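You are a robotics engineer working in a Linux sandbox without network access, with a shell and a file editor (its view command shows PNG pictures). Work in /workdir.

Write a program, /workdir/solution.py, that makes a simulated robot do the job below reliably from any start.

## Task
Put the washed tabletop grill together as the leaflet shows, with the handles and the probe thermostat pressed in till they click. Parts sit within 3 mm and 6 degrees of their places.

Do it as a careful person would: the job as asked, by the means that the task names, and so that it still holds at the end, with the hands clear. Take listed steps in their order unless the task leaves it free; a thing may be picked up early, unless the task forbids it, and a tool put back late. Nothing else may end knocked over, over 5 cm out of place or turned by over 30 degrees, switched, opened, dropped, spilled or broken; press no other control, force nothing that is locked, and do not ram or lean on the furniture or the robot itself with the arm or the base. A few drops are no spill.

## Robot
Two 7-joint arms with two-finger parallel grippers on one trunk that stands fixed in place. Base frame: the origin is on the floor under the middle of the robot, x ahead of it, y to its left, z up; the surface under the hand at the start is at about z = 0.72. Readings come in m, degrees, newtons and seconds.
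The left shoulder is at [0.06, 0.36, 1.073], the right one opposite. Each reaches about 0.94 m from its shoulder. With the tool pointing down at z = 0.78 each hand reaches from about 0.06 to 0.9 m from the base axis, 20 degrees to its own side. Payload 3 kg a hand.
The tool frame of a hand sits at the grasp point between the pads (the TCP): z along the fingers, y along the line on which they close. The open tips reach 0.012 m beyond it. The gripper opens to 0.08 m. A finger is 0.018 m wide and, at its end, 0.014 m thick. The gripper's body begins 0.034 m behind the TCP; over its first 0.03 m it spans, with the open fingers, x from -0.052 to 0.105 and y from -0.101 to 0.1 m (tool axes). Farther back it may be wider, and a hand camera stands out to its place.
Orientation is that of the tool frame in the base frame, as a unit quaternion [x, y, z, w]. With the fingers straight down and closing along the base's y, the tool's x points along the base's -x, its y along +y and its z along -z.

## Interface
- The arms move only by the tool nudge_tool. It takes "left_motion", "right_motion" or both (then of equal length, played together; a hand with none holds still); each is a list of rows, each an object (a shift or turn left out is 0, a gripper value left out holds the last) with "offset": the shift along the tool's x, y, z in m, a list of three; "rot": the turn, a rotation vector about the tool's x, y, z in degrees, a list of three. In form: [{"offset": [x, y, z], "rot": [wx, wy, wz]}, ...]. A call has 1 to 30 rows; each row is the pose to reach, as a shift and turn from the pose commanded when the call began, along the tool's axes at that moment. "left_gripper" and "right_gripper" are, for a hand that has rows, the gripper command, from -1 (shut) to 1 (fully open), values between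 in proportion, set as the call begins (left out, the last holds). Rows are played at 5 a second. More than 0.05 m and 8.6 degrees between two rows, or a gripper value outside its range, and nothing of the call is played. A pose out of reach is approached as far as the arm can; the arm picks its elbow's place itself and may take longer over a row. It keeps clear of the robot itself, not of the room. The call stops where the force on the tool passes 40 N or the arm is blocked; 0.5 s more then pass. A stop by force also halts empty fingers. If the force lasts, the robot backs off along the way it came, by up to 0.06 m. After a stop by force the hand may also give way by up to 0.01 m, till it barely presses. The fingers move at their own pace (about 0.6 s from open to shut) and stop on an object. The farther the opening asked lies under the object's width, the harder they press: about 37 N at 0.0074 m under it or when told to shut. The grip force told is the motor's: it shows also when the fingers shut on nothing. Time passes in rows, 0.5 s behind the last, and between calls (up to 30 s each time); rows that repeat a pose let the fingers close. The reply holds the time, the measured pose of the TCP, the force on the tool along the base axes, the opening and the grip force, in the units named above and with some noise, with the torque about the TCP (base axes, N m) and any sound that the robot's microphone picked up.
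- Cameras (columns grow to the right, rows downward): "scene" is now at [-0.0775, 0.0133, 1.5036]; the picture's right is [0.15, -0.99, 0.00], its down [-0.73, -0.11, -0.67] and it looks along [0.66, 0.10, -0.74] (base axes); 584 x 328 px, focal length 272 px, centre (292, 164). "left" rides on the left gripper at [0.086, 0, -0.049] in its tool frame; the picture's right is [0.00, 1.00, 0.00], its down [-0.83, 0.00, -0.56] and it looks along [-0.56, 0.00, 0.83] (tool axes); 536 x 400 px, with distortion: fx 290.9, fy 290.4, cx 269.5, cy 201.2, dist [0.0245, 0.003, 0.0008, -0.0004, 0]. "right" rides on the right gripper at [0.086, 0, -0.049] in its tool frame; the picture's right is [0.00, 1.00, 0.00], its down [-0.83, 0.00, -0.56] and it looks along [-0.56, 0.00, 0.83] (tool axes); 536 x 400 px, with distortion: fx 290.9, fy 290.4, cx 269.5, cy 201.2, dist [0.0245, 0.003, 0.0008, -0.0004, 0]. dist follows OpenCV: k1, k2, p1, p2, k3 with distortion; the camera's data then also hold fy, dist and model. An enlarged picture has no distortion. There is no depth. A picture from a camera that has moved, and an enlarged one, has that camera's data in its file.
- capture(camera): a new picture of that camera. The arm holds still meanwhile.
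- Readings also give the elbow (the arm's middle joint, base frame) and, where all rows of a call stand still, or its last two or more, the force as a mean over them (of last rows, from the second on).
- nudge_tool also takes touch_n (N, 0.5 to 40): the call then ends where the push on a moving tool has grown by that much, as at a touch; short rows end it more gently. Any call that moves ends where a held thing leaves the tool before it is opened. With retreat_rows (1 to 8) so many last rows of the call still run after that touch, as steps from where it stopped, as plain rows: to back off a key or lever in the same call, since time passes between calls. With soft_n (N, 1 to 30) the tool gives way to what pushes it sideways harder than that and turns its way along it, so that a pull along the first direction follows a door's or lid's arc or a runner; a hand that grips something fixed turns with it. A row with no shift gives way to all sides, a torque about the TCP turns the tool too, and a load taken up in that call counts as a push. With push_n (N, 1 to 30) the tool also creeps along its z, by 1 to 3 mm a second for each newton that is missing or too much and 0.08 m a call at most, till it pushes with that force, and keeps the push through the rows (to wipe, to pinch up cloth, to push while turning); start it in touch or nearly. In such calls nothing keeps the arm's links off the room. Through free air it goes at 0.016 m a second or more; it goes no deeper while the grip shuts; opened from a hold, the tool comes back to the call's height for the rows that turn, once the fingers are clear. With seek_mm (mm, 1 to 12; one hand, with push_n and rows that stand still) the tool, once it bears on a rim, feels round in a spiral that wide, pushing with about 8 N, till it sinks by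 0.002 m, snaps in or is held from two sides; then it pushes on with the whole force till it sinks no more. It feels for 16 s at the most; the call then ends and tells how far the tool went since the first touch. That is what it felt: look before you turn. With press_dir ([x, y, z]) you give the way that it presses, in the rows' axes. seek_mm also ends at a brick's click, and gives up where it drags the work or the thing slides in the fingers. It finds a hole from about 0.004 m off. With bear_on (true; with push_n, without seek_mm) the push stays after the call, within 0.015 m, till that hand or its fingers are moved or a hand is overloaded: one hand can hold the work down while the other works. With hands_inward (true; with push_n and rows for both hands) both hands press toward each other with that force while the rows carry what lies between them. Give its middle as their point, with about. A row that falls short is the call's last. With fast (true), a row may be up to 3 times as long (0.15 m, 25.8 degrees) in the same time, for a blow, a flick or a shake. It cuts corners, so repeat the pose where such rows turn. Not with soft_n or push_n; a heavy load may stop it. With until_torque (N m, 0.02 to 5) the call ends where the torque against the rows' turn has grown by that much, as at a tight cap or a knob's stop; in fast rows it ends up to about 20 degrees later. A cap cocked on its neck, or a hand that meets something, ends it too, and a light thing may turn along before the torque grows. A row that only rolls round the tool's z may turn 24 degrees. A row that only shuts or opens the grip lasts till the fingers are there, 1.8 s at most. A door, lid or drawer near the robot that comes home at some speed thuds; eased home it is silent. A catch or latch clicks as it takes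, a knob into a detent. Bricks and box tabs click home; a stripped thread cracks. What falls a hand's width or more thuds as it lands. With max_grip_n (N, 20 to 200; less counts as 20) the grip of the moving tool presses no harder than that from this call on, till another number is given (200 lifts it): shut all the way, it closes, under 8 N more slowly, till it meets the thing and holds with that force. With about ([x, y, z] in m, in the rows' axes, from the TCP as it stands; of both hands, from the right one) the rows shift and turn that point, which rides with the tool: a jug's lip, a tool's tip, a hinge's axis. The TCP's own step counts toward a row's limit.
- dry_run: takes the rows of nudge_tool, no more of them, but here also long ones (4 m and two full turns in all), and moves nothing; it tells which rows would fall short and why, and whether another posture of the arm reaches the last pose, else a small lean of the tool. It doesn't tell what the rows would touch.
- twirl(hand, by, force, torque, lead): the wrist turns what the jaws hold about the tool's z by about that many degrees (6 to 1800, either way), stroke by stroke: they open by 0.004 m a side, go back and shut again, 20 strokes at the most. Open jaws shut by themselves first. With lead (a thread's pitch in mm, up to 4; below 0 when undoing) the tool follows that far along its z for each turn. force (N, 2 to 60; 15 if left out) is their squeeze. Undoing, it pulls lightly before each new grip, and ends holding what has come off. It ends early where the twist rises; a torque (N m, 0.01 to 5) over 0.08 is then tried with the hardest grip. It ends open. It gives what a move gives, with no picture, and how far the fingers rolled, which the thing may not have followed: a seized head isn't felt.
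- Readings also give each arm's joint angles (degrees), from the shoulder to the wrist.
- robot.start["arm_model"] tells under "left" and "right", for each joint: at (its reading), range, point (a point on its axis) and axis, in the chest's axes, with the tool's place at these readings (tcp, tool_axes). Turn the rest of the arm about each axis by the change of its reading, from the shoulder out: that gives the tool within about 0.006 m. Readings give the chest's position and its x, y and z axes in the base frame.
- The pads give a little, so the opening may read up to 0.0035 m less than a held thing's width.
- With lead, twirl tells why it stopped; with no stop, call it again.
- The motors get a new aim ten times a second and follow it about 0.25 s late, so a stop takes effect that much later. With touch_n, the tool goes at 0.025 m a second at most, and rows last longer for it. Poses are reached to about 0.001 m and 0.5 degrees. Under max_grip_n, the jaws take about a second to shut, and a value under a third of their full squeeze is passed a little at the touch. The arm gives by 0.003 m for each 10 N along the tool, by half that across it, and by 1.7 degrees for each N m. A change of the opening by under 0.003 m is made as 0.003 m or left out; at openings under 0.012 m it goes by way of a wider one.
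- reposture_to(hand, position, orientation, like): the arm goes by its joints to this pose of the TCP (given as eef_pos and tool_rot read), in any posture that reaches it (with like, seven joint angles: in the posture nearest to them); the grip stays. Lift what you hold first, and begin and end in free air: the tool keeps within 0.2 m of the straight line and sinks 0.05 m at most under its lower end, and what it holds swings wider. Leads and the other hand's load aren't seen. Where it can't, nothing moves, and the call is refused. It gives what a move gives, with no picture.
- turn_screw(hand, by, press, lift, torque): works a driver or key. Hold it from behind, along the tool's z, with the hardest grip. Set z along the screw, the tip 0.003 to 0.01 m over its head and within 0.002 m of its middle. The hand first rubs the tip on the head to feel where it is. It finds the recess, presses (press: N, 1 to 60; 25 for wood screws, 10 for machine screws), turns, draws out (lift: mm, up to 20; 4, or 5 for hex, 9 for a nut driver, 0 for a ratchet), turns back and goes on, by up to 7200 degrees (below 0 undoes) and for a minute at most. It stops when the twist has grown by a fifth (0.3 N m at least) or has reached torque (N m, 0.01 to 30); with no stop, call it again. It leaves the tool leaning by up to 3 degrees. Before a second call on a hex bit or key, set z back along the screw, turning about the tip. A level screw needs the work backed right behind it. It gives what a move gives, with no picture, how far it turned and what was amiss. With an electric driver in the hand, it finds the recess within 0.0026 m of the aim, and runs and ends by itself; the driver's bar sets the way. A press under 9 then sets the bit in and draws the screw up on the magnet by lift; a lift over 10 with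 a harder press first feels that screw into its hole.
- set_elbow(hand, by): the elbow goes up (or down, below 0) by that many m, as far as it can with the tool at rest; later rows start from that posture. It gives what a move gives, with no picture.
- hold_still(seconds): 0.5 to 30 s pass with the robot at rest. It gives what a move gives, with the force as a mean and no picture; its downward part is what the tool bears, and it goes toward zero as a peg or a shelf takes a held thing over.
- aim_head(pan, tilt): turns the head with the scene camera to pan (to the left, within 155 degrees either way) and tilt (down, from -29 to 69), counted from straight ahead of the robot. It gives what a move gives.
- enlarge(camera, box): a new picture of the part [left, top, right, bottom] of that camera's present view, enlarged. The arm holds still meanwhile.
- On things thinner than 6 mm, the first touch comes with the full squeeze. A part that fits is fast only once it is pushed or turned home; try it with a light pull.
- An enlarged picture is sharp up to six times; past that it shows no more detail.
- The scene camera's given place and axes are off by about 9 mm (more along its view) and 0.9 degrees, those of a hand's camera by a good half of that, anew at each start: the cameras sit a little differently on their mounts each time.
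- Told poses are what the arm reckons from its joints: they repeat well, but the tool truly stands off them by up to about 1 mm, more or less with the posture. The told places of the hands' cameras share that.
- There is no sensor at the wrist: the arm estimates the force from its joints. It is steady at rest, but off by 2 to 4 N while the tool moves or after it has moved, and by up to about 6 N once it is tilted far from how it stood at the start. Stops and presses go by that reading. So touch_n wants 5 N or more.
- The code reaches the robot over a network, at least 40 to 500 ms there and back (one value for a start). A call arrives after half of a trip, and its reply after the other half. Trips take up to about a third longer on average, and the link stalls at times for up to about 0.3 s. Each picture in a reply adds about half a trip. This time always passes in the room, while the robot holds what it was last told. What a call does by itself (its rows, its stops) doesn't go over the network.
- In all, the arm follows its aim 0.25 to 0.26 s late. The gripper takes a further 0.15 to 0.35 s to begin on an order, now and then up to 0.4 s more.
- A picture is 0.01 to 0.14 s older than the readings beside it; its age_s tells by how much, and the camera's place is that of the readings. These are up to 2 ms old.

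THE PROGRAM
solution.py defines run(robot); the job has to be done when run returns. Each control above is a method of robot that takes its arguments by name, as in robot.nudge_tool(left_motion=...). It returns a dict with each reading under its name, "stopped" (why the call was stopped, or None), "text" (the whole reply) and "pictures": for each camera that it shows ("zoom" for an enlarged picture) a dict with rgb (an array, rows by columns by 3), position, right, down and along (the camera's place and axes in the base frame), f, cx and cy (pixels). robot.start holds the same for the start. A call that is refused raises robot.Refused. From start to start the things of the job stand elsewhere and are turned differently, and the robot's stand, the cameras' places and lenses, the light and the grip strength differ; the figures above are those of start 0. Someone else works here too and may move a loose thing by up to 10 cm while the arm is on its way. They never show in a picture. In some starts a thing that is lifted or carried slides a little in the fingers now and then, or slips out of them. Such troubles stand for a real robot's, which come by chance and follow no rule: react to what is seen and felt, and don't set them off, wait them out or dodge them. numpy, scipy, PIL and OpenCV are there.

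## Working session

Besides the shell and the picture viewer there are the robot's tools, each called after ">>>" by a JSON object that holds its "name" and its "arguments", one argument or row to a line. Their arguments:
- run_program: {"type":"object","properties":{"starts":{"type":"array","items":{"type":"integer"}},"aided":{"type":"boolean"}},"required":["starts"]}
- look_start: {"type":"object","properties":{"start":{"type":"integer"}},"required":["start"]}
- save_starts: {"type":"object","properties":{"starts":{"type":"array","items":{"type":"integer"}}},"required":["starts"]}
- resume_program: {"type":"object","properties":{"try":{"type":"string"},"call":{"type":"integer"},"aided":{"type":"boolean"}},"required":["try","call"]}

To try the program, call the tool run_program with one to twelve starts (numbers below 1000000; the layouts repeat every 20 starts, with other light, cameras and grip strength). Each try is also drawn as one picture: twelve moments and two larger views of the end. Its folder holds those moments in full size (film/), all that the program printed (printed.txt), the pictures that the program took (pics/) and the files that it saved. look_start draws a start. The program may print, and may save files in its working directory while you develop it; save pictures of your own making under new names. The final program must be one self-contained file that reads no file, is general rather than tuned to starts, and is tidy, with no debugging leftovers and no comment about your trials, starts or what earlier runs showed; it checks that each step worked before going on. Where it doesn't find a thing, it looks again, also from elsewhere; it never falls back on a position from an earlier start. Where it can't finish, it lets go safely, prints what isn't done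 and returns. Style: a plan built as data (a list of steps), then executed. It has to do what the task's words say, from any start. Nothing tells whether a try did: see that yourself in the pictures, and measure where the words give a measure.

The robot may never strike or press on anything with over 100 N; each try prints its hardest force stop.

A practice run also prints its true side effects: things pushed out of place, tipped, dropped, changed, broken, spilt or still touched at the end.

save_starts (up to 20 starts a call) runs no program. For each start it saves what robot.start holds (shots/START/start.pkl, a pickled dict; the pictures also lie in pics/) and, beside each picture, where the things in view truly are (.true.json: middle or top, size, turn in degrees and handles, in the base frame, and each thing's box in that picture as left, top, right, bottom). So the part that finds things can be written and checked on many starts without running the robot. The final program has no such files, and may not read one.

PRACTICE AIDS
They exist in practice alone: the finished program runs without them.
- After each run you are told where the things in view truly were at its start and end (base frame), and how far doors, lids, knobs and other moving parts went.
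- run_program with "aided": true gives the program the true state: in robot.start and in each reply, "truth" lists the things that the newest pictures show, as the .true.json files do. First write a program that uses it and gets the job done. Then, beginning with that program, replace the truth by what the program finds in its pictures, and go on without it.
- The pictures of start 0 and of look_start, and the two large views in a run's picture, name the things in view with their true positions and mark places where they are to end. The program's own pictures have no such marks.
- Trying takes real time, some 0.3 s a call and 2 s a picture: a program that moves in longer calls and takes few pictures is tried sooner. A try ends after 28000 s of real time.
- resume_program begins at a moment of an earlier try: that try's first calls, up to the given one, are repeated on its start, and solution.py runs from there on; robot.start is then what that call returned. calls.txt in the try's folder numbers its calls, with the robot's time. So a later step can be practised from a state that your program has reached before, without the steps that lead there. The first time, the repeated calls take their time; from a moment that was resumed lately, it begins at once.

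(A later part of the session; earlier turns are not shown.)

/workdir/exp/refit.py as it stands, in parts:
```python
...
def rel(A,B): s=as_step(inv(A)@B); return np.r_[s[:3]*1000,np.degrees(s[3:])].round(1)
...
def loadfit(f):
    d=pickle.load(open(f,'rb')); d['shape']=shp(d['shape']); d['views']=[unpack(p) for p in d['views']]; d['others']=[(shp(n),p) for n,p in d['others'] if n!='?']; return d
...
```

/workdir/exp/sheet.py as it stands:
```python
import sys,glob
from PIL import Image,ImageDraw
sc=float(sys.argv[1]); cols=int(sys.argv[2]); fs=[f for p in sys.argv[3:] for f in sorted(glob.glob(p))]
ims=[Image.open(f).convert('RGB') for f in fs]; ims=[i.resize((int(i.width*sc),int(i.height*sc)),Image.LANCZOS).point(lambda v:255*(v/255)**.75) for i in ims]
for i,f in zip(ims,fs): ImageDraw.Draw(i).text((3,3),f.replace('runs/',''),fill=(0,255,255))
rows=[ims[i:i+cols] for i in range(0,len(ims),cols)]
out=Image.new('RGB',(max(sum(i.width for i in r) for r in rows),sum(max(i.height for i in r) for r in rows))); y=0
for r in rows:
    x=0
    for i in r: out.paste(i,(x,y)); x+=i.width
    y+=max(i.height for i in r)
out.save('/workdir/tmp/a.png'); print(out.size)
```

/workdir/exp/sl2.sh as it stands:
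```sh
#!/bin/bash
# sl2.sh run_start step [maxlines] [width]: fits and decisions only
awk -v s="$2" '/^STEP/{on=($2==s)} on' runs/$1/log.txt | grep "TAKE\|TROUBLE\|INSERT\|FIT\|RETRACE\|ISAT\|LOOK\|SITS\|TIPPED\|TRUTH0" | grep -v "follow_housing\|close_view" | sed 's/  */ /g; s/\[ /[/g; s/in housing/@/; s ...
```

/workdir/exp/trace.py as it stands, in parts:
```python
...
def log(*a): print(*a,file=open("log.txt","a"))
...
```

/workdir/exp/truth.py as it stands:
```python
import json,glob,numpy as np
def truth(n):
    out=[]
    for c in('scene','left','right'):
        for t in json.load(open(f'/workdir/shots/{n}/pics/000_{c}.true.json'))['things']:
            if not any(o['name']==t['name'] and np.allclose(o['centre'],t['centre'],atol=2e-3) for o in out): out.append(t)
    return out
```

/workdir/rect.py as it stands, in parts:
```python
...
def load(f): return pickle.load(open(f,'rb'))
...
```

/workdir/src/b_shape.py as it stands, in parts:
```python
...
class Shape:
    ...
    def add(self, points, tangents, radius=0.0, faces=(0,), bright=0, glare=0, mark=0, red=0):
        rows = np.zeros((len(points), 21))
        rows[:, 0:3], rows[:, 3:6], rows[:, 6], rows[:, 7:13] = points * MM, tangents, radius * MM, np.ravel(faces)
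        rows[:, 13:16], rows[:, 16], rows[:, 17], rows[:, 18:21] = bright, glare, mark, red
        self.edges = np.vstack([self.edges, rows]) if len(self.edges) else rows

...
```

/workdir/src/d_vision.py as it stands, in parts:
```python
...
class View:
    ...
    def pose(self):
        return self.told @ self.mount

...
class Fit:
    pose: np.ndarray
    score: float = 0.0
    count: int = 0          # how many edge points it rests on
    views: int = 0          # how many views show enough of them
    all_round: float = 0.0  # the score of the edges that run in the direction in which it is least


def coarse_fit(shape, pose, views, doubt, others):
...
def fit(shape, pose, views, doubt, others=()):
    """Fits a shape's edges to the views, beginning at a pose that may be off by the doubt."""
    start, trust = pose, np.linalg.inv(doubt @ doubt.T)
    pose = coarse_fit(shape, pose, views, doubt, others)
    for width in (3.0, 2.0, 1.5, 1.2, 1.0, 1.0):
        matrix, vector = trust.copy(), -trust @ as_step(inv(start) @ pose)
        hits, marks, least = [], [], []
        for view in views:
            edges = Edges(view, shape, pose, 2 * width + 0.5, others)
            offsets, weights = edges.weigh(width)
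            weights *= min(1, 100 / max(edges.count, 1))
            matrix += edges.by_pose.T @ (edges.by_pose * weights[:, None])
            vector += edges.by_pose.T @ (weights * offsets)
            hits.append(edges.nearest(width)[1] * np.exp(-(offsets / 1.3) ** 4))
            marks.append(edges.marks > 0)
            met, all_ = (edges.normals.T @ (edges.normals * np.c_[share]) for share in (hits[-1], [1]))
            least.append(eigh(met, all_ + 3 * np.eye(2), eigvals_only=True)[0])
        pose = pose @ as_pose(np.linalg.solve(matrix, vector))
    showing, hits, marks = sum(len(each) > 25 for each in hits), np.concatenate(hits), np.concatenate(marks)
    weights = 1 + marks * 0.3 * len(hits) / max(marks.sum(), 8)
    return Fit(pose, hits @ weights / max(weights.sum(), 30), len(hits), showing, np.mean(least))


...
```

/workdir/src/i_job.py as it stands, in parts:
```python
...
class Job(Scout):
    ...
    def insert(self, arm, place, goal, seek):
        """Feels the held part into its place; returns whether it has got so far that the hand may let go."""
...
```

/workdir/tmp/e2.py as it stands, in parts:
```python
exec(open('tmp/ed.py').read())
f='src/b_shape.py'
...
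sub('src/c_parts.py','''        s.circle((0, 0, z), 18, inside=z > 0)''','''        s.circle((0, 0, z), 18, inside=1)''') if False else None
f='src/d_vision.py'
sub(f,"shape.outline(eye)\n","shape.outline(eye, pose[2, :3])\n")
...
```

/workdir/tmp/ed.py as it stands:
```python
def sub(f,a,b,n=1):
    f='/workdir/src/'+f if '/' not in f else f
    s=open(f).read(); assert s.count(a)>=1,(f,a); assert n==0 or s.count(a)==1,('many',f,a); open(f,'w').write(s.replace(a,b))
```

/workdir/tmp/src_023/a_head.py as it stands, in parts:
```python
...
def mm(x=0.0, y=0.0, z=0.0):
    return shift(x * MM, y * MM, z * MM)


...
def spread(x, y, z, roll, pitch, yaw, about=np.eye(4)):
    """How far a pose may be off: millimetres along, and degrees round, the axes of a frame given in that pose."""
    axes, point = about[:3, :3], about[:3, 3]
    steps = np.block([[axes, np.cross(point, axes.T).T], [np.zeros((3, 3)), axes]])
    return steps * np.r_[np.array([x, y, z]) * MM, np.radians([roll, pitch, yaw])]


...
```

```bash
cd /workdir && exp/sl2.sh 023_start81 13 50 170; grep -n "RECOGNISE bun\|RECOGNISE.*warmer" runs/023_start81/log.txt | head -5 | cut -c1-220; python3 -c "
import sys; sys.path.insert(0,'exp')
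from truth import truth
t=truth(1)
for k,v in t.items():
    if 'warm' in k: print(k,v)
"
```

```text
 TAKE bun warmer right hold 2 slack 0 at [0.2 -448.1 5. -0.3 0. -85.3] to [43. 0. 96. 0. 0. 0.]
 f174_take_warmer 0.67/323 [-0.1 -0.2 -0. -0.3 -0.1 0.1] @ [0.3 -448.2 4.9 -0.1 0.1 94.7]
 f175_take_warmer 0.70/319 [-0.1 -1.1 -0. -0.3 0. 0.1] @ [1.2 -448.2 4.9 -0.2 0.1 94.7]
 f178_grip_warmer 0.69/507 0.89/172 0.65/335 [0.1 0.7 -1.3 3.2 0.1 0.1] @ [42.8 0.8 143.3 3.3 0.1 0.3]
 f179_grip_warmer 0.68/511 0.90/174 0.65/338 [0.1 -2.2 -1.6 3.3 0.2 0. ] @ [42.8 -2.1 143.1 3.4 0.2 0.3]
 f182_grip_warmer 0.67/558 0.96/172 0.62/386 [0.2 0.9 -1.3 3.1 -0.3 0.1] @ [43.7 0.4 124.7 -0.2 -0.3 -0.1]
 f183_grip_warmer 0.71/560 0.95/175 0.67/386 [-0.1 -1.4 -0.2 0.2 -0.1 -0.1] @ [43.6 -1.3 124.5 -0. -0. -0.2]
 INSERT True off [0.2 0.1 -0.4] clicked False
 f186_seat_warmer 0.36/789 0.51/292 0.31/497 [2.3 -1.1 -3.8 -0.7 0.4 -1.2] @ [45.3 -1.1 92.2 -0.7 0.4 -1.2]
 f187_seat_warmer 0.67/742 0.90/280 0.62/462 [0.3 -2. -14.3 -6.3 -0.7 0. ] @ [43.3 -2. 81.7 -6.3 -0.7 0. ]
 ISAT False [0.3 -2. -14.3 -6.3 -0.7 0. ]
 f189_examine_warmer 0.47/1014 0.43/508 0.50/507 [-1.2 -1.3 -2.4 0.2 -0.9 0.5] @ [41.8 -1.3 93.6 0.2 -0.9 0.5]
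 f190_examine_warmer 0.75/979 0.68/473 0.80/506 [-0.3 -2.8 -12.4 -6.3 0.1 -0.1] @ [42.7 -2.8 83.6 -6.3 0.1 -0.1]
 ISAT False [-0.3 -2.8 -12.4 -6.3 0.1 -0.1]
 TAKE bun warmer left hold 0 slack -6 at [42.7 -2.8 83.6 -6.3 0.1 -0.1] to [43. 0. 96. 0. 0. 0.]
 f192_take_warmer 0.69/320 [-0. 0.1 -0.9 0.2 -0.1 -0. ] @ [42.7 -3.1 82.7 0.4 10.2 179.6]
 f193_take_warmer 0.70/322 [-0. 0.8 -1. 0.1 -0.1 -0. ] @ [42.7 -3.8 82.7 0.4 10. 179.6]
 f196_grip_warmer 0.52/537 0.93/115 0.43/421 [0.4 0.5 -0.6 0.6 -0.4 0.2] @ [41.7 -0.9 145.4 -0.5 -1.4 -179.5]
 f197_grip_warmer 0.68/546 0.94/126 0.64/420 [1.1 3.5 -0.8 0. -4.9 0.2] @ [41. -3.9 145.2 -7.5 -0.5 -179.4]
 f200_grip_warmer 0.48/539 0.95/115 0.40/424 [0.5 0.3 -0.9 0.4 -0.4 0.1] @ [43.1 3.8 124.2 -7.6 0.5 179.7]
 f201_grip_warmer 0.68/544 0.91/125 0.65/419 [0. 1.9 -0.1 -0.1 -0.5 0. ] @ [42.5 -1.4 124.2 0.2 -0.2 180. ]
 INSERT True off [0.1 0.1 0.1] clicked False
 f204_seat_warmer 0.45/812 0.48/324 0.40/491 [0.7 -1.4 -7.4 2.4 -0.1 -0.4] @ [42.3 1.4 88.6 0.1 3.8 179.6]
 f205_seat_warmer 0.73/789 0.71/323 0.72/466 [0.7 -2.3 -14.2 6. 0.8 -0.2] @ [42.3 2.3 81.8 -1.2 9.5 179.6]
 ISAT False [0.7 -2.3 -14.2 6. 0.8 -0.2]
 f207_examine_warmer 0.47/1008 0.43/504 0.52/505 [1.9 0.1 -3.4 0.9 0.8 0.4] @ [41.1 -0.1 92.6 1.3 -1.4 -179.6]
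 f208_examine_warmer 0.75/980 0.67/473 0.80/506 [1. 2.9 -12. 5.9 0.1 -0.2] @ [42. -2.9 84. -0.1 9.3 179.6]
 ISAT False [1. 2.9 -12. 5.9 0.1 -0.2]
 TAKE bun warmer left hold 0 slack -6 at [42. -2.9 84. -0.1 9.3 179.6] to [43. 0. 96. 0. 0. 0.]
 f210_take_warmer 0.69/320 [0.2 0.2 -1.4 0.3 -0.4 0. ] @ [41.9 -3.2 82.6 0.5 9.7 179.5]
 f211_take_warmer 0.70/322 [0.2 1.5 -1.4 0.2 -0.3 0. ] @ [41.9 -4.5 82.7 0.3 9.6 179.5]
 f214_grip_warmer 0.63/500 0.81/115 0.60/384 [-0.1 -1.1 0.6 0.1 -0.6 0. ] @ [42.7 0.8 146.9 -0.5 -0.3 -179.9]
 f215_grip_warmer 0.71/530 0.93/127 0.67/404 [1. -2.1 -0.9 -0.2 -4.5 0.2] @ [41.6 1.8 145.4 -6.5 0.1 -179.6]
 f218_grip_warmer 0.54/539 0.96/115 0.47/424 [0.5 0.2 -0.9 0.3 -0.5 0.1] @ [43.5 -2.4 124.2 6.5 -0.7 -179.8]
 f219_grip_warmer 0.70/542 0.92/123 0.68/419 [0.2 2.3 0.1 -0.1 -1.2 0. ] @ [42.8 -2.4 124.3 -1.7 0.1 -179.8]
 INSERT True off [0.3 -0.1 -0.7] clicked False
 f222_seat_warmer 0.46/781 0.61/320 0.34/461 [-0.9 -1.8 -1.6 -0.1 0.6 -0.5] @ [43.9 1.8 94.4 -0.9 -0.2 179.5]
 f223_seat_warmer 0.70/786 0.72/319 0.67/467 [0.1 -0.5 -14.1 5.9 0.8 0. ] @ [42.9 0.5 81.9 1.2 -9.3 -179.7]
 ISAT False [0.1 -0.5 -14.1 5.9 0.8 0. ]
 f225_examine_warmer 0.48/1013 0.44/507 0.51/506 [0.9 0.4 -3. -0.2 0.7 0.6] @ [42.1 -0.4 93. 1.1 0.3 -179.4]
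 f226_examine_warmer 0.56/891 0.52/485 0.61/406 [0.4 -4.2 -9.7 4.5 1.5 0.5] @ [42.6 4.2 86.3 2.3 -7. -179.4]
 f227_examine_warmer 0.70/965 0.68/464 0.71/501 [-0.4 -0.2 0.2 0.2 -0.7 0. ] @ [43.3 0.7 82.1 0.2 -9.6 -179.7]
 f228_examine_warmer 0.72/972 0.70/467 0.73/505 [-0.4 0.8 0.2 0.2 -0.7 0. ] @ [43.3 -0.2 82.2 0.2 -9.6 -179.7]
 ISAT False [-0.3 -0.7 -13.9 6.1 0.1 0. ]
 TAKE bun warmer left hold 0 slack -6 at [43.3 0.7 82.1 0.2 -9.6 -179.7] to [43. 0. 96. 0. 0. 0.]
 f230_take_warmer 0.70/319 [0.1 0. -0.5 0. 0. -0. ] @ [43.2 0.7 81.7 -0.2 9.7 179.7]
 f231_take_warmer 0.70/319 [0.1 0.3 -0.5 -0. 0. -0. ] @ [43.2 0.4 81.7 -0.2 9.5 179.7]
 f234_grip_warmer 0.60/528 0.96/119 0.53/409 [0.4 -0.9 -1.1 0.2 -0.7 0. ] @ [41.5 1.3 145.7 1.3 1.1 179.9]
 f235_grip_warmer 0.66/535 0.92/125 0.64/410 [0.6 2.4 -1.4 -0.3 -3.2 0.1] @ [41.3 -2. 145.4 5.3 0.3 179.9]
 f238_grip_warmer 0.59/546 0.94/121 0.52/424 [0.4 0.6 -1.3 0.1 -0.4 0. ] @ [42.6 -2.1 124.3 -0.6 -0.4 179.9]
31:  RECOGNISE bun warmer v [5, 6] [array([   0. , -448.2,    4.9,   -0.3,    0. ,  -85.3])] missing 0 scores [0.55, 0.81, 0.7] 8sTraceback (most recent call last):
  File "<string>", line 5, in <module>
    for k,v in t.items():
               ^^^^^^^
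AttributeError: 'list' object has no attribute 'items'
```

```bash
cd /workdir && cat exp/trace.py | cut -c1-200
```

```text
# ---- development tracing
import pickle, time, sys, traceback, base64
from PIL import Image, ImageDraw
np.set_printoptions(precision=2,suppress=True,linewidth=200)
def log(*a): print(*a,file=open("log.txt","a"))
def rel(A,B): s=as_step(inv(A)@B); return np.r_[s[:3]*1000,np.degrees(s[3:])].round(1)
class Proxy:
    def __init__(s,r): s._r=r; s.n=0; s.start=r.start; s.Refused=r.Refused; s.t=0
    def __getattr__(s,name):
        def call(**k):
            s.n+=1; out=getattr(s._r,name)(**k); s.t=out.get('time',s.t)
            extra=[l for l in out['text'].split('\n') if any(w in l.lower() for w in('sound','heard','click','thud'))]
            if extra: log('   #%d SOUND'%s.n,extra)
            return out
        return call
G={}
SEATS=[(k,s) for a,k,s in PLAN if a is Job.put_in]
def who(d=2):
    f=sys._getframe(d); names=[]
    while f and len(names)<3: names.append(f.f_code.co_name); f=f.f_back
    return '<'.join(names)
_play=Arm.play
def play(s,poses,gap=None,**o):
    st=_play(s,poses,gap,**o); opt={k:v for k,v in o.items()}
    log('   #%d t%.0f %s %s n%d'%(G['r'].n,G['r'].t,s.name[0],who(),len(poses)),'g%s'%gap if gap is not None else '',opt or '','err',rel(poses[-1],s.pose),'F',s.force,'gap',s.opening.__round__(1),'q',
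    return st
Arm.play=play
def overlay(view,items,others=()):
    im=cv2.resize(view.rgb,None,fx=1.5,fy=1.5,interpolation=cv2.INTER_CUBIC)
    for shape,pose in items:
        e=Edges(view,shape,pose,3,others)
        if not e.count: continue
        o,c=e.nearest(1.2)
        for p,oo,cc in zip(e.pixels,o,c):
            q=(p+.5)*1.5-.5; cv2.circle(im,(int(q[0]*16),int(q[1]*16)),14,(0,255,0) if cc>.3 and abs(oo)<1.3 else (255,0,255),-1,cv2.LINE_AA,4)
    return im
def pack(v): return dict(rgb=v.rgb,f=v.focal,cx=v.centre[0]+.5,cy=v.centre[1]+.5,position=v.pose[:3,3],right=v.pose[:3,0],down=v.pose[:3,1],along=v.pose[:3,2],tool=getattr(v,'tool',None),blockers=[(b.
KINDS=[v for v in list(globals().values()) if isinstance(v,Kind)]
def sname(shape): return 'housing' if shape is HOUSING else next((k.name for k in KINDS if k.shape is shape),'?')
_fit=fit
def fit(shape,pose,views,doubt,others=()):
    f=_fit(shape,pose,views,doubt,others); w=sys._getframe(1).f_code.co_name
    d=1
    while w in('best_fit','refit'): d+=1; w=sys._getframe(d).f_code.co_name
    if w not in('candidates','<listcomp>','<genexpr>','sight_housing','sight_pads','fallen','polish','retrace'):
        G['k']=G.get('k',0)+1; tag='f%03d_%s_%s'%(G['k'],w,sname(shape).split()[-1])
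        each=[_fit(shape,f.pose,[v],spread(*[.001]*6),others) for v in views] if len(views)>1 else []
        log('  FIT',tag,'%.2f/%d'%(f.score,f.count),' '.join('%.2f/%d'%(e.score,e.count) for e in each),'moved',rel(pose,f.pose),'in housing',rel(G['job'].bench.housing,f.pose) if G['job'].bench else 
        pickle.dump(dict(shape=sname(shape),pose=pose,found=f.pose,views=[pack(v) for v in views],doubt=doubt,others=[(sname(s),p) for s,p in others]),open(tag+'.pkl','wb'))
        if shape is not HOUSING or f.score<.6:
            ims=[overlay(v,[(shape,f.pose)],others) for v in views]; h=max(i.shape[0] for i in ims)
            Image.fromarray(np.hstack([np.pad(i,((0,h-i.shape[0]),(0,0),(0,0))) for i in ims])).save(tag+'.jpg',quality=85)
    return f
_rec=Scout.recognise
def recognise(s,kind,views,*a,**k):
    t=time.time(); b=s.bench; n=len(b.parts)
    for v in views:
        if not hasattr(v,'saved'): G['v']=v.saved=G.get('v',0)+1; pickle.dump(pack(v),open('v%02d.pkl'%G['v'],'wb'))
    if not b.missing(kind): return
    out=_rec(s,kind,views,*a,**k)
    log('  RECOGNISE',kind.name,'v',[v.saved for v in views],[rel(b.housing,p.pose) for p in b.parts[n:]],'missing',b.missing(kind),'scores',G.pop('cand',''),'%.0fs'%(time.time()-t))
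    return out
Scout.recognise=recognise
_retrace=Scout.retrace
def retrace(s,part):
    t=time.time(); b=s.bench; n=len(b.parts); G['rt']=G.get('rt',0)+1; st=state(s); vs=[]; insp=s.inspect
    def inspect(*a,**k): o=insp(*a,**k); vs.extend(o); return o
    s.inspect=inspect
    try: _retrace(s,part)
    finally: del s.inspect
    pickle.dump(dict(state=st,kind=part.kind.name,last=part.pose,views=[pack(v) for v in vs],haunts=[(k.name,p) for k,p,_ in b.haunts]),open('rt%02d.pkl'%G['rt'],'wb'))
    if vs: Image.fromarray(np.hstack([cv2.resize(overlay(v,[p.body for p in b.parts[n:]],b.bodies()[:n+1]),(536,400)) for v in vs])).save('rt%02d.jpg'%G['rt'],quality=85)
    log('  RETRACE',G['rt'],part.kind.name,'last',rel(b.housing,part.pose),'->',[(rel(b.housing,p.pose),p.place is not None) for p in b.parts[n:]],'%.0fs'%(time.time()-t))
Scout.retrace=retrace
_cand=Bench.candidates
def candidates(s,*a):
    out=_cand(s,*a); best=[]
    for f in out:
        if all(np.linalg.norm(apply(f.pose,a[0].shape.middle)-apply(g.pose,a[0].shape.middle))>.008 for g in best): best.append(f)
    G['cand']=[round(float(f.score),2) for f in best[:a[0].count+2]]; return out
Bench.candidates=candidates
def state(job):
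    b=job.bench; seats=[p[1] for p in SEATS]
    return dict(housing=b.housing,table=b.table,parts=[(p.kind.name,p.pose,p.seated,seats.index(p.place) if p.place in seats else None) for p in b.parts],holders=[(sname(s),p) for s,p in b.holders],
        cams=[(c.place,c.mount,c.focal_scale) for c in(job.arms[1].camera,job.arms[0].camera,job.head)],start=G['start'],k=G.get('k',0))
def kind_of(n): return next(k for k in KINDS if k.name==n)
def restore(robot,st):
    robot.start=st['start']; G['start']=st['start']; G['k']=st['k']
    for c in st['start']['pictures'].values(): c['rgb']=np.zeros(c['shape'],'u1')
    job=Job(robot); job.bench=Bench(st['table']); job.bench.housing=st['housing']
    job.bench.parts=[Part(kind_of(n),p,None if i is None else SEATS[i][1],s) for n,p,s,i in st['parts']]; job.bench.holders=[(kind_of(n).shape,p) for n,p in st['holders']]
    for c,(pl,m,f) in zip((job.arms[1].camera,job.arms[0].camera,job.head),st['cams']): c.place,c.mount[:],c.focal_scale=pl,m,f
    r=robot.hold_still(seconds=.5)
    for a in job.arms: a.reply=r
    for c in st['start']['pictures'].values(): del c['rgb']
    return job
_take=Job.take
def take(s,part,move):
    log(' TAKE',part.kind.name,move.arm.name,'hold',part.kind.holds.index(move.hold),'slack',move.slack,'at',rel(s.bench.housing,part.pose),'to',rel(np.eye(4),move.place.pose))
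    return _take(s,part,move)
Job.take=take
_recover=Job.recover
def recover(s,arm):
    log(' TROUBLE',repr(sys.exc_info()[1]),'call',G['r'].n); Image.fromarray(s.overview().rgb).save('trouble%04d.jpg'%G['r'].n); return _recover(s,arm)
Job.recover=recover
_choose=Job.choose
def choose(s,kind,seat):
    try: return _choose(s,kind,seat)
    except Trouble as e: log(' TROUBLE(choose)',repr(e),'call',G['r'].n); G['c']=G.get('c',0)+1; pickle.dump(state(s),open('stateC%d.pkl'%G['c'],'wb')); raise
Job.choose=choose
_is_at=Job.is_at
def is_at(s,part,pose):
    ok=_is_at(s,part,pose); log('  ISAT',ok,rel(part.pose,pose)); return ok
Job.is_at=is_at
_insert=Job.insert
def insert(s,arm,place,goal,seek):
    ok=_insert(s,arm,place,goal,seek); log('  INSERT',ok,'off',((arm.pose[:3,3]-goal[:3,3])/MM).round(1),'clicked',arm.clicked); return ok
Job.insert=insert
_do=Job.put_in
def do(s,kind,seat):
    i=next(i for i,p in enumerate(SEATS) if p[1] is seat)
    log('STEP',i,kind.name,'call',G['r'].n,'t %.0f'%G['r'].t,'real %.0f'%(time.time()-G['t0'])); pickle.dump(state(s),open('state%02d.pkl'%i,'wb'))
    return _do(s,kind,seat)
Job.put_in=do
_init=Job.__init__
def init(s,robot): _init(s,robot); G['job']=s
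Job.__init__=init
_run=run
def run(robot):
    G['t0']=time.time(); robot=G['r']=Proxy(robot)
    try:
        if RESUME:
            st=pickle.loads(base64.b64decode(RESUME)); job=restore(robot,st); robot.n=st['call']+1; main(job,st['step'])
        else:
            G['start']={k:v for k,v in robot.start.items() if k not in('truth','pictures')}
            G['start']['pictures']={c:{**{k:v for k,v in p.items() if k!='rgb'},'shape':p['rgb'].shape} for c,p in robot.start['pictures'].items()}
            _run(robot)
    except Exception as e:
        log(traceback.format_exc()); print('EXC',repr(e)[:150])
    log('END t %.0f real %.0f calls %d'%(robot.t,time.time()-G['t0'],robot.n))
def main(job,step):
    first=next(i for i,p in enumerate(PLAN) if p[2] is SEATS[step][1])
    for action,kind,seat in PLAN[first:STOP]: action(job,kind,seat)
    job.withdraw()
RESUME=None; STOP=None
LIMIT=4200
_att=Job.attempt
def attempt(s,kind,seat):
    if time.time()-G['t0']>LIMIT: raise G['r'].Refused('DEV time limit')
    return _att(s,kind,seat)
Job.attempt=attempt
def truth_now(job,words=('',)):
    ts=job.robot.capture(camera='scene').get('truth',[]); H=[t for t in ts if 'housing' in t['name']]
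    if not H: return ''
    H=H[0]; a=np.radians(H['yaw']+90); c,s_=np.cos(a),np.sin(a); out=[]
    for t in ts:
        if any(w in t['name'] for w in words):
            d=(np.array(t['centre'])-H['centre'])*1000; out.append('%s(%.0f,%.0f,%.0f|%.0f,%s)'%(t['name'].replace(' ','_'),c*d[0]+s_*d[1],-s_*d[0]+c*d[1],d[2]+31,t['yaw']-H['yaw']-90,t['tilt']))
    return ' '.join(out)
_wd=Job.withdraw
def withdraw(s):
    _wd(s); log('TRUTH',truth_now(s))
Job.withdraw=withdraw
_sr=Job.set_right
def set_right(s,arm,part,grasp,opening):
    log(' LOOK',part.kind.name,arm.name,'seat',[p[1] for p in SEATS].index(part.place),'call',G['r'].n); ok=_sr(s,arm,part,grasp,opening); log('  SITS',ok); return ok
Job.set_right=set_right
PLAN[:]=[(getattr(Job,a.__name__),k,s) for a,k,s in PLAN]
```

```bash
cd /workdir && cat exp/truth.py | head -30; python3 -c "
import sys; sys.path.insert(0,'exp')
from truth import truth
for n in range(20):
  t=truth(n)
  for v in t:
    if 'warm' in str(v): print(n,str(v)[:200])
"; python3 exp/sheet.py 0.8 2 runs/023_start81/f174*.jpg runs/023_start81/f175*.jpg
```

```text
import json,glob,numpy as np
def truth(n):
    out=[]
    for c in('scene','left','right'):
        for t in json.load(open(f'/workdir/shots/{n}/pics/000_{c}.true.json'))['things']:
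            if not any(o['name']==t['name'] and np.allclose(o['centre'],t['centre'],atol=2e-3) for o in out): out.append(t)
    return out
0 {'name': 'bun warmer', 'centre': [0.685, -0.242, 0.733], 'size': [0.278, 0.046, 0.02], 'yaw': 174.0, 'tilt': 1, 'foot_top_z': [0.72, 0.746], 'box': [381, 132, 397, 189]}
1 {'name': 'bun warmer', 'centre': [0.645, -0.281, 0.736], 'size': [0.278, 0.046, 0.02], 'yaw': 5.0, 'tilt': 0, 'foot_top_z': [0.726, 0.746], 'box': [390, 142, 417, 201]}
2 {'name': 'bun warmer', 'centre': [0.68, -0.228, 0.733], 'size': [0.278, 0.046, 0.02], 'yaw': 173.0, 'tilt': 1, 'foot_top_z': [0.72, 0.746], 'box': [363, 144, 378, 196]}
3 {'name': 'bun warmer', 'centre': [0.587, -0.401, 0.733], 'size': [0.278, 0.046, 0.02], 'yaw': -19.0, 'tilt': 1, 'foot_top_z': [0.72, 0.746], 'box': [401, 146, 424, 200]}
4 {'name': 'bun warmer', 'centre': [0.573, -0.342, 0.736], 'size': [0.278, 0.046, 0.02], 'yaw': 3.0, 'tilt': 0, 'foot_top_z': [0.726, 0.746], 'box': [378, 155, 403, 208]}
5 {'name': 'bun warmer', 'centre': [0.47, -0.439, 0.733], 'size': [0.278, 0.046, 0.02], 'yaw': 18.0, 'tilt': 1, 'foot_top_z': [0.72, 0.746], 'box': [373, 153, 420, 210]}
6 {'name': 'bun warmer', 'centre': [0.574, -0.316, 0.73], 'size': [0.278, 0.046, 0.02], 'yaw': -5.0, 'tilt': 0, 'foot_top_z': [0.72, 0.74], 'box': [399, 154, 413, 210]}
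7 {'name': 'bun warmer', 'centre': [0.565, -0.282, 0.736], 'size': [0.278, 0.046, 0.02], 'yaw': 0.0, 'tilt': 0, 'foot_top_z': [0.726, 0.746], 'box': [386, 155, 399, 206]}
8 {'name': 'bun warmer', 'centre': [0.565, -0.182, 0.736], 'size': [0.278, 0.046, 0.02], 'yaw': 0.0, 'tilt': 0, 'foot_top_z': [0.726, 0.746], 'box': [371, 153, 386, 211]}
9 {'name': 'bun warmer', 'centre': [0.565, -0.232, 0.736], 'size': [0.278, 0.046, 0.02], 'yaw': 0.0, 'tilt': 0, 'foot_top_z': [0.726, 0.746], 'box': [391, 160, 406, 218]}
10 {'name': 'bun warmer', 'centre': [0.698, -0.337, 0.733], 'size': [0.278, 0.046, 0.02], 'yaw': 156.0, 'tilt': 1, 'foot_top_z': [0.72, 0.746], 'box': [385, 141, 417, 191]}
11 {'name': 'bun warmer', 'centre': [0.696, -0.341, 0.736], 'size': [0.278, 0.046, 0.02], 'yaw': 1.0, 'tilt': 0, 'foot_top_z': [0.726, 0.746], 'box': [402, 151, 426, 208]}
12 {'name': 'bun warmer', 'centre': [0.644, -0.341, 0.736], 'size': [0.278, 0.046, 0.02], 'yaw': 4.0, 'tilt': 0, 'foot_top_z': [0.726, 0.746], 'box': [402, 147, 430, 207]}
13 {'name': 'bun warmer', 'centre': [0.492, -0.323, 0.73], 'size': [0.278, 0.046, 0.02], 'yaw': -166.0, 'tilt': 0, 'foot_top_z': [0.72, 0.74], 'box': [418, 158, 455, 230]}
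14 {'name': 'bun warmer', 'centre': [0.671, -0.379, 0.733], 'size': [0.278, 0.046, 0.02], 'yaw': -176.0, 'tilt': 1, 'foot_top_z': [0.72, 0.746], 'box': [398, 147, 423, 197]}
15 {'name': 'bun warmer', 'centre': [0.653, -0.243, 0.733], 'size': [0.278, 0.046, 0.02], 'yaw': -151.0, 'tilt': 1, 'foot_top_z': [0.72, 0.746], 'box': [357, 147, 407, 202]}
16 {'name': 'bun warmer', 'centre': [0.594, -0.317, 0.733], 'size': [0.278, 0.046, 0.02], 'yaw': -179.0, 'tilt': 1, 'foot_top_z': [0.72, 0.746], 'box': [370, 160, 391, 210]}
17 {'name': 'bun warmer', 'centre': [0.463, -0.298, 0.73], 'size': [0.278, 0.046, 0.02], 'yaw': -21.0, 'tilt': 0, 'foot_top_z': [0.72, 0.74], 'box': [380, 153, 416, 207]}
18 {'name': 'bun warmer', 'centre': [0.565, -0.382, 0.736], 'size': [0.278, 0.046, 0.02], 'yaw': 0.0, 'tilt': 0, 'foot_top_z': [0.726, 0.746], 'box': [377, 152, 400, 202]}
19 {'name': 'bun warmer', 'centre': [0.739, -0.417, 0.73], 'size': [0.278, 0.046, 0.02], 'yaw': -170.0, 'tilt': 0, 'foot_top_z': [0.72, 0.74], 'box': [396, 135, 436, 185]}
(1286, 475)
```

View /workdir/tmp/a.png

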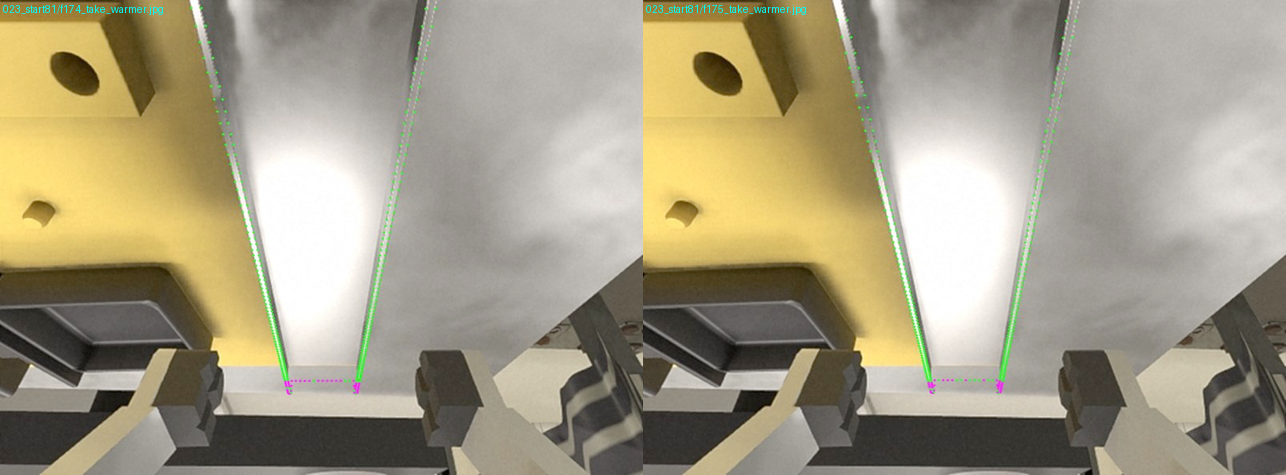

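```bash
cd /workdir && cat > tmp/t6.py <<'E'
import sys,re,glob; sys.path.insert(0,'exp')
from truth import truth
import numpy as np
for d in sorted(glob.glob('runs/02[0-3]_start*')):
    n=int(d.split('start')[1]); t=truth(n%20)
    H=next(v for v in t if 'housing' in v['name']); W=next(v for v in t if 'warm' in v['name'])
    a=np.radians(H['yaw']+90); c,s=np.cos(a),np.sin(a); dd=(np.array(W['centre'])-H['centre'])*1000
    p=np.array([c*dd[0]+s*dd[1],-s*dd[0]+c*dd[1]])
    try: L=[l for l in open(d+'/log.txt') if 'RECOGNISE bun' in l and 'array' in l]
    except: continue
    if not L: print(d,'none'); continue
    q=np.array([float(x) for x in re.findall(r'array\(\[(.*?)\]',L[0])[0].split(',')])
    e=q[:2]-p
    if abs(p[0]+q[0])<abs(e[0]) and abs(p[1]+q[1])<abs(e[1]): e=q[:2]+p
    print(d[5:],e.round(0),re.findall(r'scores (\[.*?\])',L[0])[0],end=' | ')
E
python3 tmp/t6.py
```

```text
020_start0 [-2. -1.] [0.67, 0.47, 0.37] | 020_start1 [-0.  0.] [0.8, 0.6, 0.54] | 020_start10 [-1. -0.] [0.73, 0.52, 0.5] | 020_start11 [ 0. -0.] [0.79, 0.67, 0.53] | 020_start13 [-1.  1.] [0.81, 0.6, 0.57] | 020_start15 [-1.  1.] [0.76, 0.57, 0.57] | 020_start16 [ 1. -1.] [0.69, 0.55, 0.48] | 020_start17 [-0.  0.] [0.82, 0.63, 0.62] | 020_start3 [0. 0.] [0.73, 0.51, 0.49] | 020_start5 [1. 1.] [0.77, 0.53, 0.41] | 020_start7 [-0. -1.] [0.72, 0.56, 0.54] | 020_start9 [0. 0.] [0.86, 0.69, 0.66] | 021_start80 [-2. -1.] [0.82, 0.19, 0.47] | 021_start81 [-0.  0.] [0.8, 0.47, 0.49] | 021_start82 [-1. -0.] [0.78, 0.21, 0.28] | 021_start83 [0. 0.] [0.73, 0.37, 0.2] | 021_start84 [-0. -0.] [0.57, 0.86, 0.2] | 021_start85 [ 2. -0.] [0.72, 0.15, 0.45] | 021_start86 [-0.  1.] [0.77, 0.26, 0.17] | 021_start87 [1. 0.] [0.87, 0.35, 0.56] | 021_start88 [ 1. -2.] [0.87, 0.66, 0.54] | 021_start89 [-0.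 -0.] [0.64, 0.86, 0.2] | 021_start90 [ 0. -0.] [0.67, 0.12, 0.26] | 021_start91 [0. 0.] [0.9, 0.68, 0.45] | 022_start82 [-1. -0.] [0.79, 0.47, 0.14] | 022_start83 [0. 0.] [0.73, 0.34, 0.15] | 022_start85 [ 2. -0.] [0.72, 0.44, 0.21] | 022_start86 [-0.  1.] [0.81, 0.22, 0.16] | 022_start92 [-1. -0.] [0.91, 0.59, 0.52] | 022_start93 [1. 0.] [0.59, 0.32, 0.22] | 022_start94 [ 0. -1.] [0.79, 0.44, 0.43] | 022_start95 [-1.  1.] [0.75, 0.49, 0.34] | 022_start96 [ 0. -0.] [0.39, 0.75, 0.35] | 022_start97 [-0.  0.] [0.57, 0.15, 0.13] | 022_start98 [1. 0.] [0.91, 0.58, 0.29] | 022_start99 [-1.  3.] [0.18, 0.17, 0.23] | 023_start53 [0. 0.] [0.78, 0.33, 0.52] | 023_start74 [-0. -0.] [0.9, 0.6, 0.52] | 023_start80 [-2. -1.] [0.94, 0.34, 0.56] | 023_start81 [-30.  -2.] [0.55, 0.81, 0.7] | 023_start84 [-1.  4.] [0.7, 0.9, 0.71] | 023_start87 [ 2. -0.] [0.89, 0.53, 0.54] | 023_start88 [ 0. -1.] [1.01, 0.54, 0.63] | 023_start89 [ 0. -0.] [0.76, 0.99, 0.21] | 023_start90 [ 0. -0.] [0.82, 0.21, 0.4] | 023_start91 [0. 1.] [1.01, 0.81, 0.63] | 023_start97 [0. 1.] [0.67, 0.34, 0.22] | 023_start98 [ 1. -0.] [1.04, 0.74, 0.41] | 
```

```bash
cd /workdir && cat tmp/ed.py; cat py mk; cat > tmp/e1.py <<'E'
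exec(open('tmp/ed.py').read())
sub('src/d_vision.py','''    all_round: float = 0.0  # the score of the edges that run in the direction in which it is least
''','''    all_round: float = 0.0  # the score of the edges that run in the direction in which it is least
    marked: float = 0.0     # how many points of the marked edges are met
''')
sub('src/d_vision.py','showing, np.mean(least))','showing, np.mean(least), hits @ marks)')
E
python3 tmp/e1.py; cat > exp/slide.py <<'E'
from refit import *
import time
fs=sorted(glob.glob(sys.argv[1])); seen=set(); out=[]
for f in fs:
    key=(f.split('/')[1],f.split('_')[-2])
    if key in seen: continue
    seen.add(key); d=loadfit(f); t=time.time()
    base=fit(d['shape'],d['found'],d['views'],spread(.5,.5,.5,.3,.3,.3),d['others'])
    R=[fit(d['shape'],base.pose@mm(y=y),d['views'],spread(.5,4,.5,.3,.3,.3),d['others']) for y in (-50,-37,-24,-11,11,24,37,50)]
    R=[r for r in R if abs(rel(base.pose,r.pose)[1])>4]
    b=max(R,key=lambda r:r.marked)
    out.append((f,base.score,base.marked,b.score,b.marked,rel(base.pose,b.pose)[1],time.time()-t))
pickle.dump(out,open(sys.argv[2],'wb'))
E
(./py exp/slide.py 'runs/02[13]_*/f*_warmer.pkl' tmp/sl_a.pkl &  ./py exp/slide.py 'runs/02[02]_*/f*_warmer.pkl' tmp/sl_b.pkl; wait) 2>&1 | tail -5
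python3 - <<'E'
import pickle,numpy as np
o=pickle.load(open('/workdir/tmp/sl_a.pkl','rb'))+pickle.load(open('/workdir/tmp/sl_b.pkl','rb'))
print(len(o),np.mean([x[-1] for x in o]))
for w in ('take','grip','seat','verify','examine'):
    a=np.array([x[1:6] for x in o if '_'+w+'_' in x[0]])
    if len(a): print(w,len(a),'marked pct',np.percentile(a[:,1],[0,10,50,90]).round(0),'alt',np.percentile(a[:,3],[10,50,90,100]).round(0))
for x in o:
    if x[4]>x[2]*.9: print(x[0][5:],np.round(x[1:6],2))
E
```

```text
def sub(f,a,b,n=1):
    f='/workdir/src/'+f if '/' not in f else f
    s=open(f).read(); assert s.count(a)>=1,(f,a); assert n==0 or s.count(a)==1,('many',f,a); open(f,'w').write(s.replace(a,b))
#!/bin/bash
cd /workdir; PYTHONPATH=/workdir:$PYTHONPATH exec python3 "$@"
#!/bin/bash
# ./mk [extra.py...]  -> traced build;  R=runs/dir:step ./mk -> resume build
cd /workdir; cat src/[a-y]_*.py exp/trace.py "$@" > solution.py
if [ -n "$R" ]; then python3 - <<'P' >> solution.py
import os,pickle,base64,re,sys
d,step=os.environ['R'].split(':'); st=pickle.load(open('%s/state%02d.pkl'%(d,int(step)),'rb')); st['step']=int(step)
st['call']=int(re.search(r'^STEP %s .* call (\d+)'%step,open(d+'/log.txt').read(),re.M).group(1)); print('call',st['call'],file=sys.stderr)
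print('RESUME=%r'%base64.b64encode(pickle.dumps(st)).decode())
P
fi
124 1.0968239403540088
take 35 marked pct [ 0.  0.  9. 13.] alt [ 2.  9. 13. 13.]
grip 35 marked pct [ 0. 22. 33. 46.] alt [ 8. 13. 28. 36.]
seat 12 marked pct [12. 34. 39. 55.] alt [17. 21. 28. 41.]
verify 23 marked pct [11. 28. 39. 55.] alt [14. 19. 34. 39.]
examine 19 marked pct [15. 36. 47. 53.] alt [ 8.  9. 15. 24.]
021_start80/f176_take_warmer.pkl [  0.94   0.     0.76   4.81 -38.5 ]
021_start82/f241_take_warmer.pkl [  0.96   0.     0.79   4.72 -34.6 ]
021_start82/f250_verify_warmer.pkl [  0.89  28.73   0.77  26.84 -23.7 ]
021_start84/f215_take_warmer.pkl [ 0.88 12.71  0.86 12.74  7.  ]
021_start85/f174_take_warmer.pkl [  0.9    0.     0.67   0.45 -37.  ]
021_start86/f238_take_warmer.pkl [ 0.81  8.68  0.81 10.86 48.4 ]
021_start87/f202_take_warmer.pkl [ 0.97 12.59  0.95 12.55  7.6 ]
021_start88/f228_take_warmer.pkl [ 0.96 12.89  0.94 12.9   6.8 ]
021_start88/f237_verify_warmer.pkl [ 0.83 41.57  0.7  39.2  60.7 ]
021_start89/f189_take_warmer.pkl [ 0.91  9.82  0.87  9.53 25.8 ]
021_start90/f199_take_warmer.pkl [  0.77   9.2    0.58  11.48 -22.6 ]
023_start80/f180_take_warmer.pkl [  0.94   0.     0.77   4.16 -23.  ]
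023_start81/f174_take_warmer.pkl [  0.66   1.56   0.96  12.68 -26.3 ]
023_start81/f178_measure_grip_warmer.pkl [  0.68   7.21   0.86  31.25 -28.4 ]
023_start81/f186_measure_seat_warmer.pkl [  0.36  12.19   0.43  20.07 -31.  ]
023_start81/f189_examine_warmer.pkl [  0.47  14.59   0.54  24.27 -12.6 ]
023_start87/f197_take_warmer.pkl [ 0.92 12.74  0.9  12.75  7.3 ]
023_start88/f234_take_warmer.pkl [ 0.95 12.83  0.94 12.87  6.3 ]
023_start88/f243_measure_seat_warmer.pkl [ 0.82 42.15  0.69 40.58 61.2 ]
023_start89/f182_take_warmer.pkl [ 0.75  2.33  0.9  12.   25.9 ]
023_start90/f195_take_warmer.pkl [  0.81   9.76   0.61  11.43 -23.2 ]
023_start97/f433_take_warmer.pkl [ 0.6   0.67  0.63  2.88 24.7 ]
023_start97/f437_measure_grip_warmer.pkl [ 0.8  35.67  0.74 35.53 43.8 ]
023_start98/f181_take_warmer.pkl [ 0.92 12.73  0.91 12.8   6.3 ]
022_start82/f239_take_warmer.pkl [  0.97   0.     0.8    5.02 -37.2 ]
022_start82/f250_verify_warmer.pkl [ 0.74 27.71  0.74 34.21 62.3 ]
022_start85/f173_take_warmer.pkl [  0.91   0.     0.67   0.88 -38.2 ]
022_start92/f198_take_warmer.pkl [ 0.96 12.71  0.94 12.75  7.1 ]
022_start94/f177_take_warmer.pkl [ 0.93 12.23  0.81 11.87 49.3 ]
022_start95/f187_measure_grip_warmer.pkl [ 0.92  0.    0.79  2.46 49.9 ]
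022_start96/f188_take_warmer.pkl [ 0.93 12.36  0.64 13.01 46.5 ]
022_start98/f175_take_warmer.pkl [ 0.92 12.77  0.9  12.8   6.4 ]
022_start99/f180_take_warmer.pkl [ 0.79  5.27  0.85  9.26 23.8 ]
```

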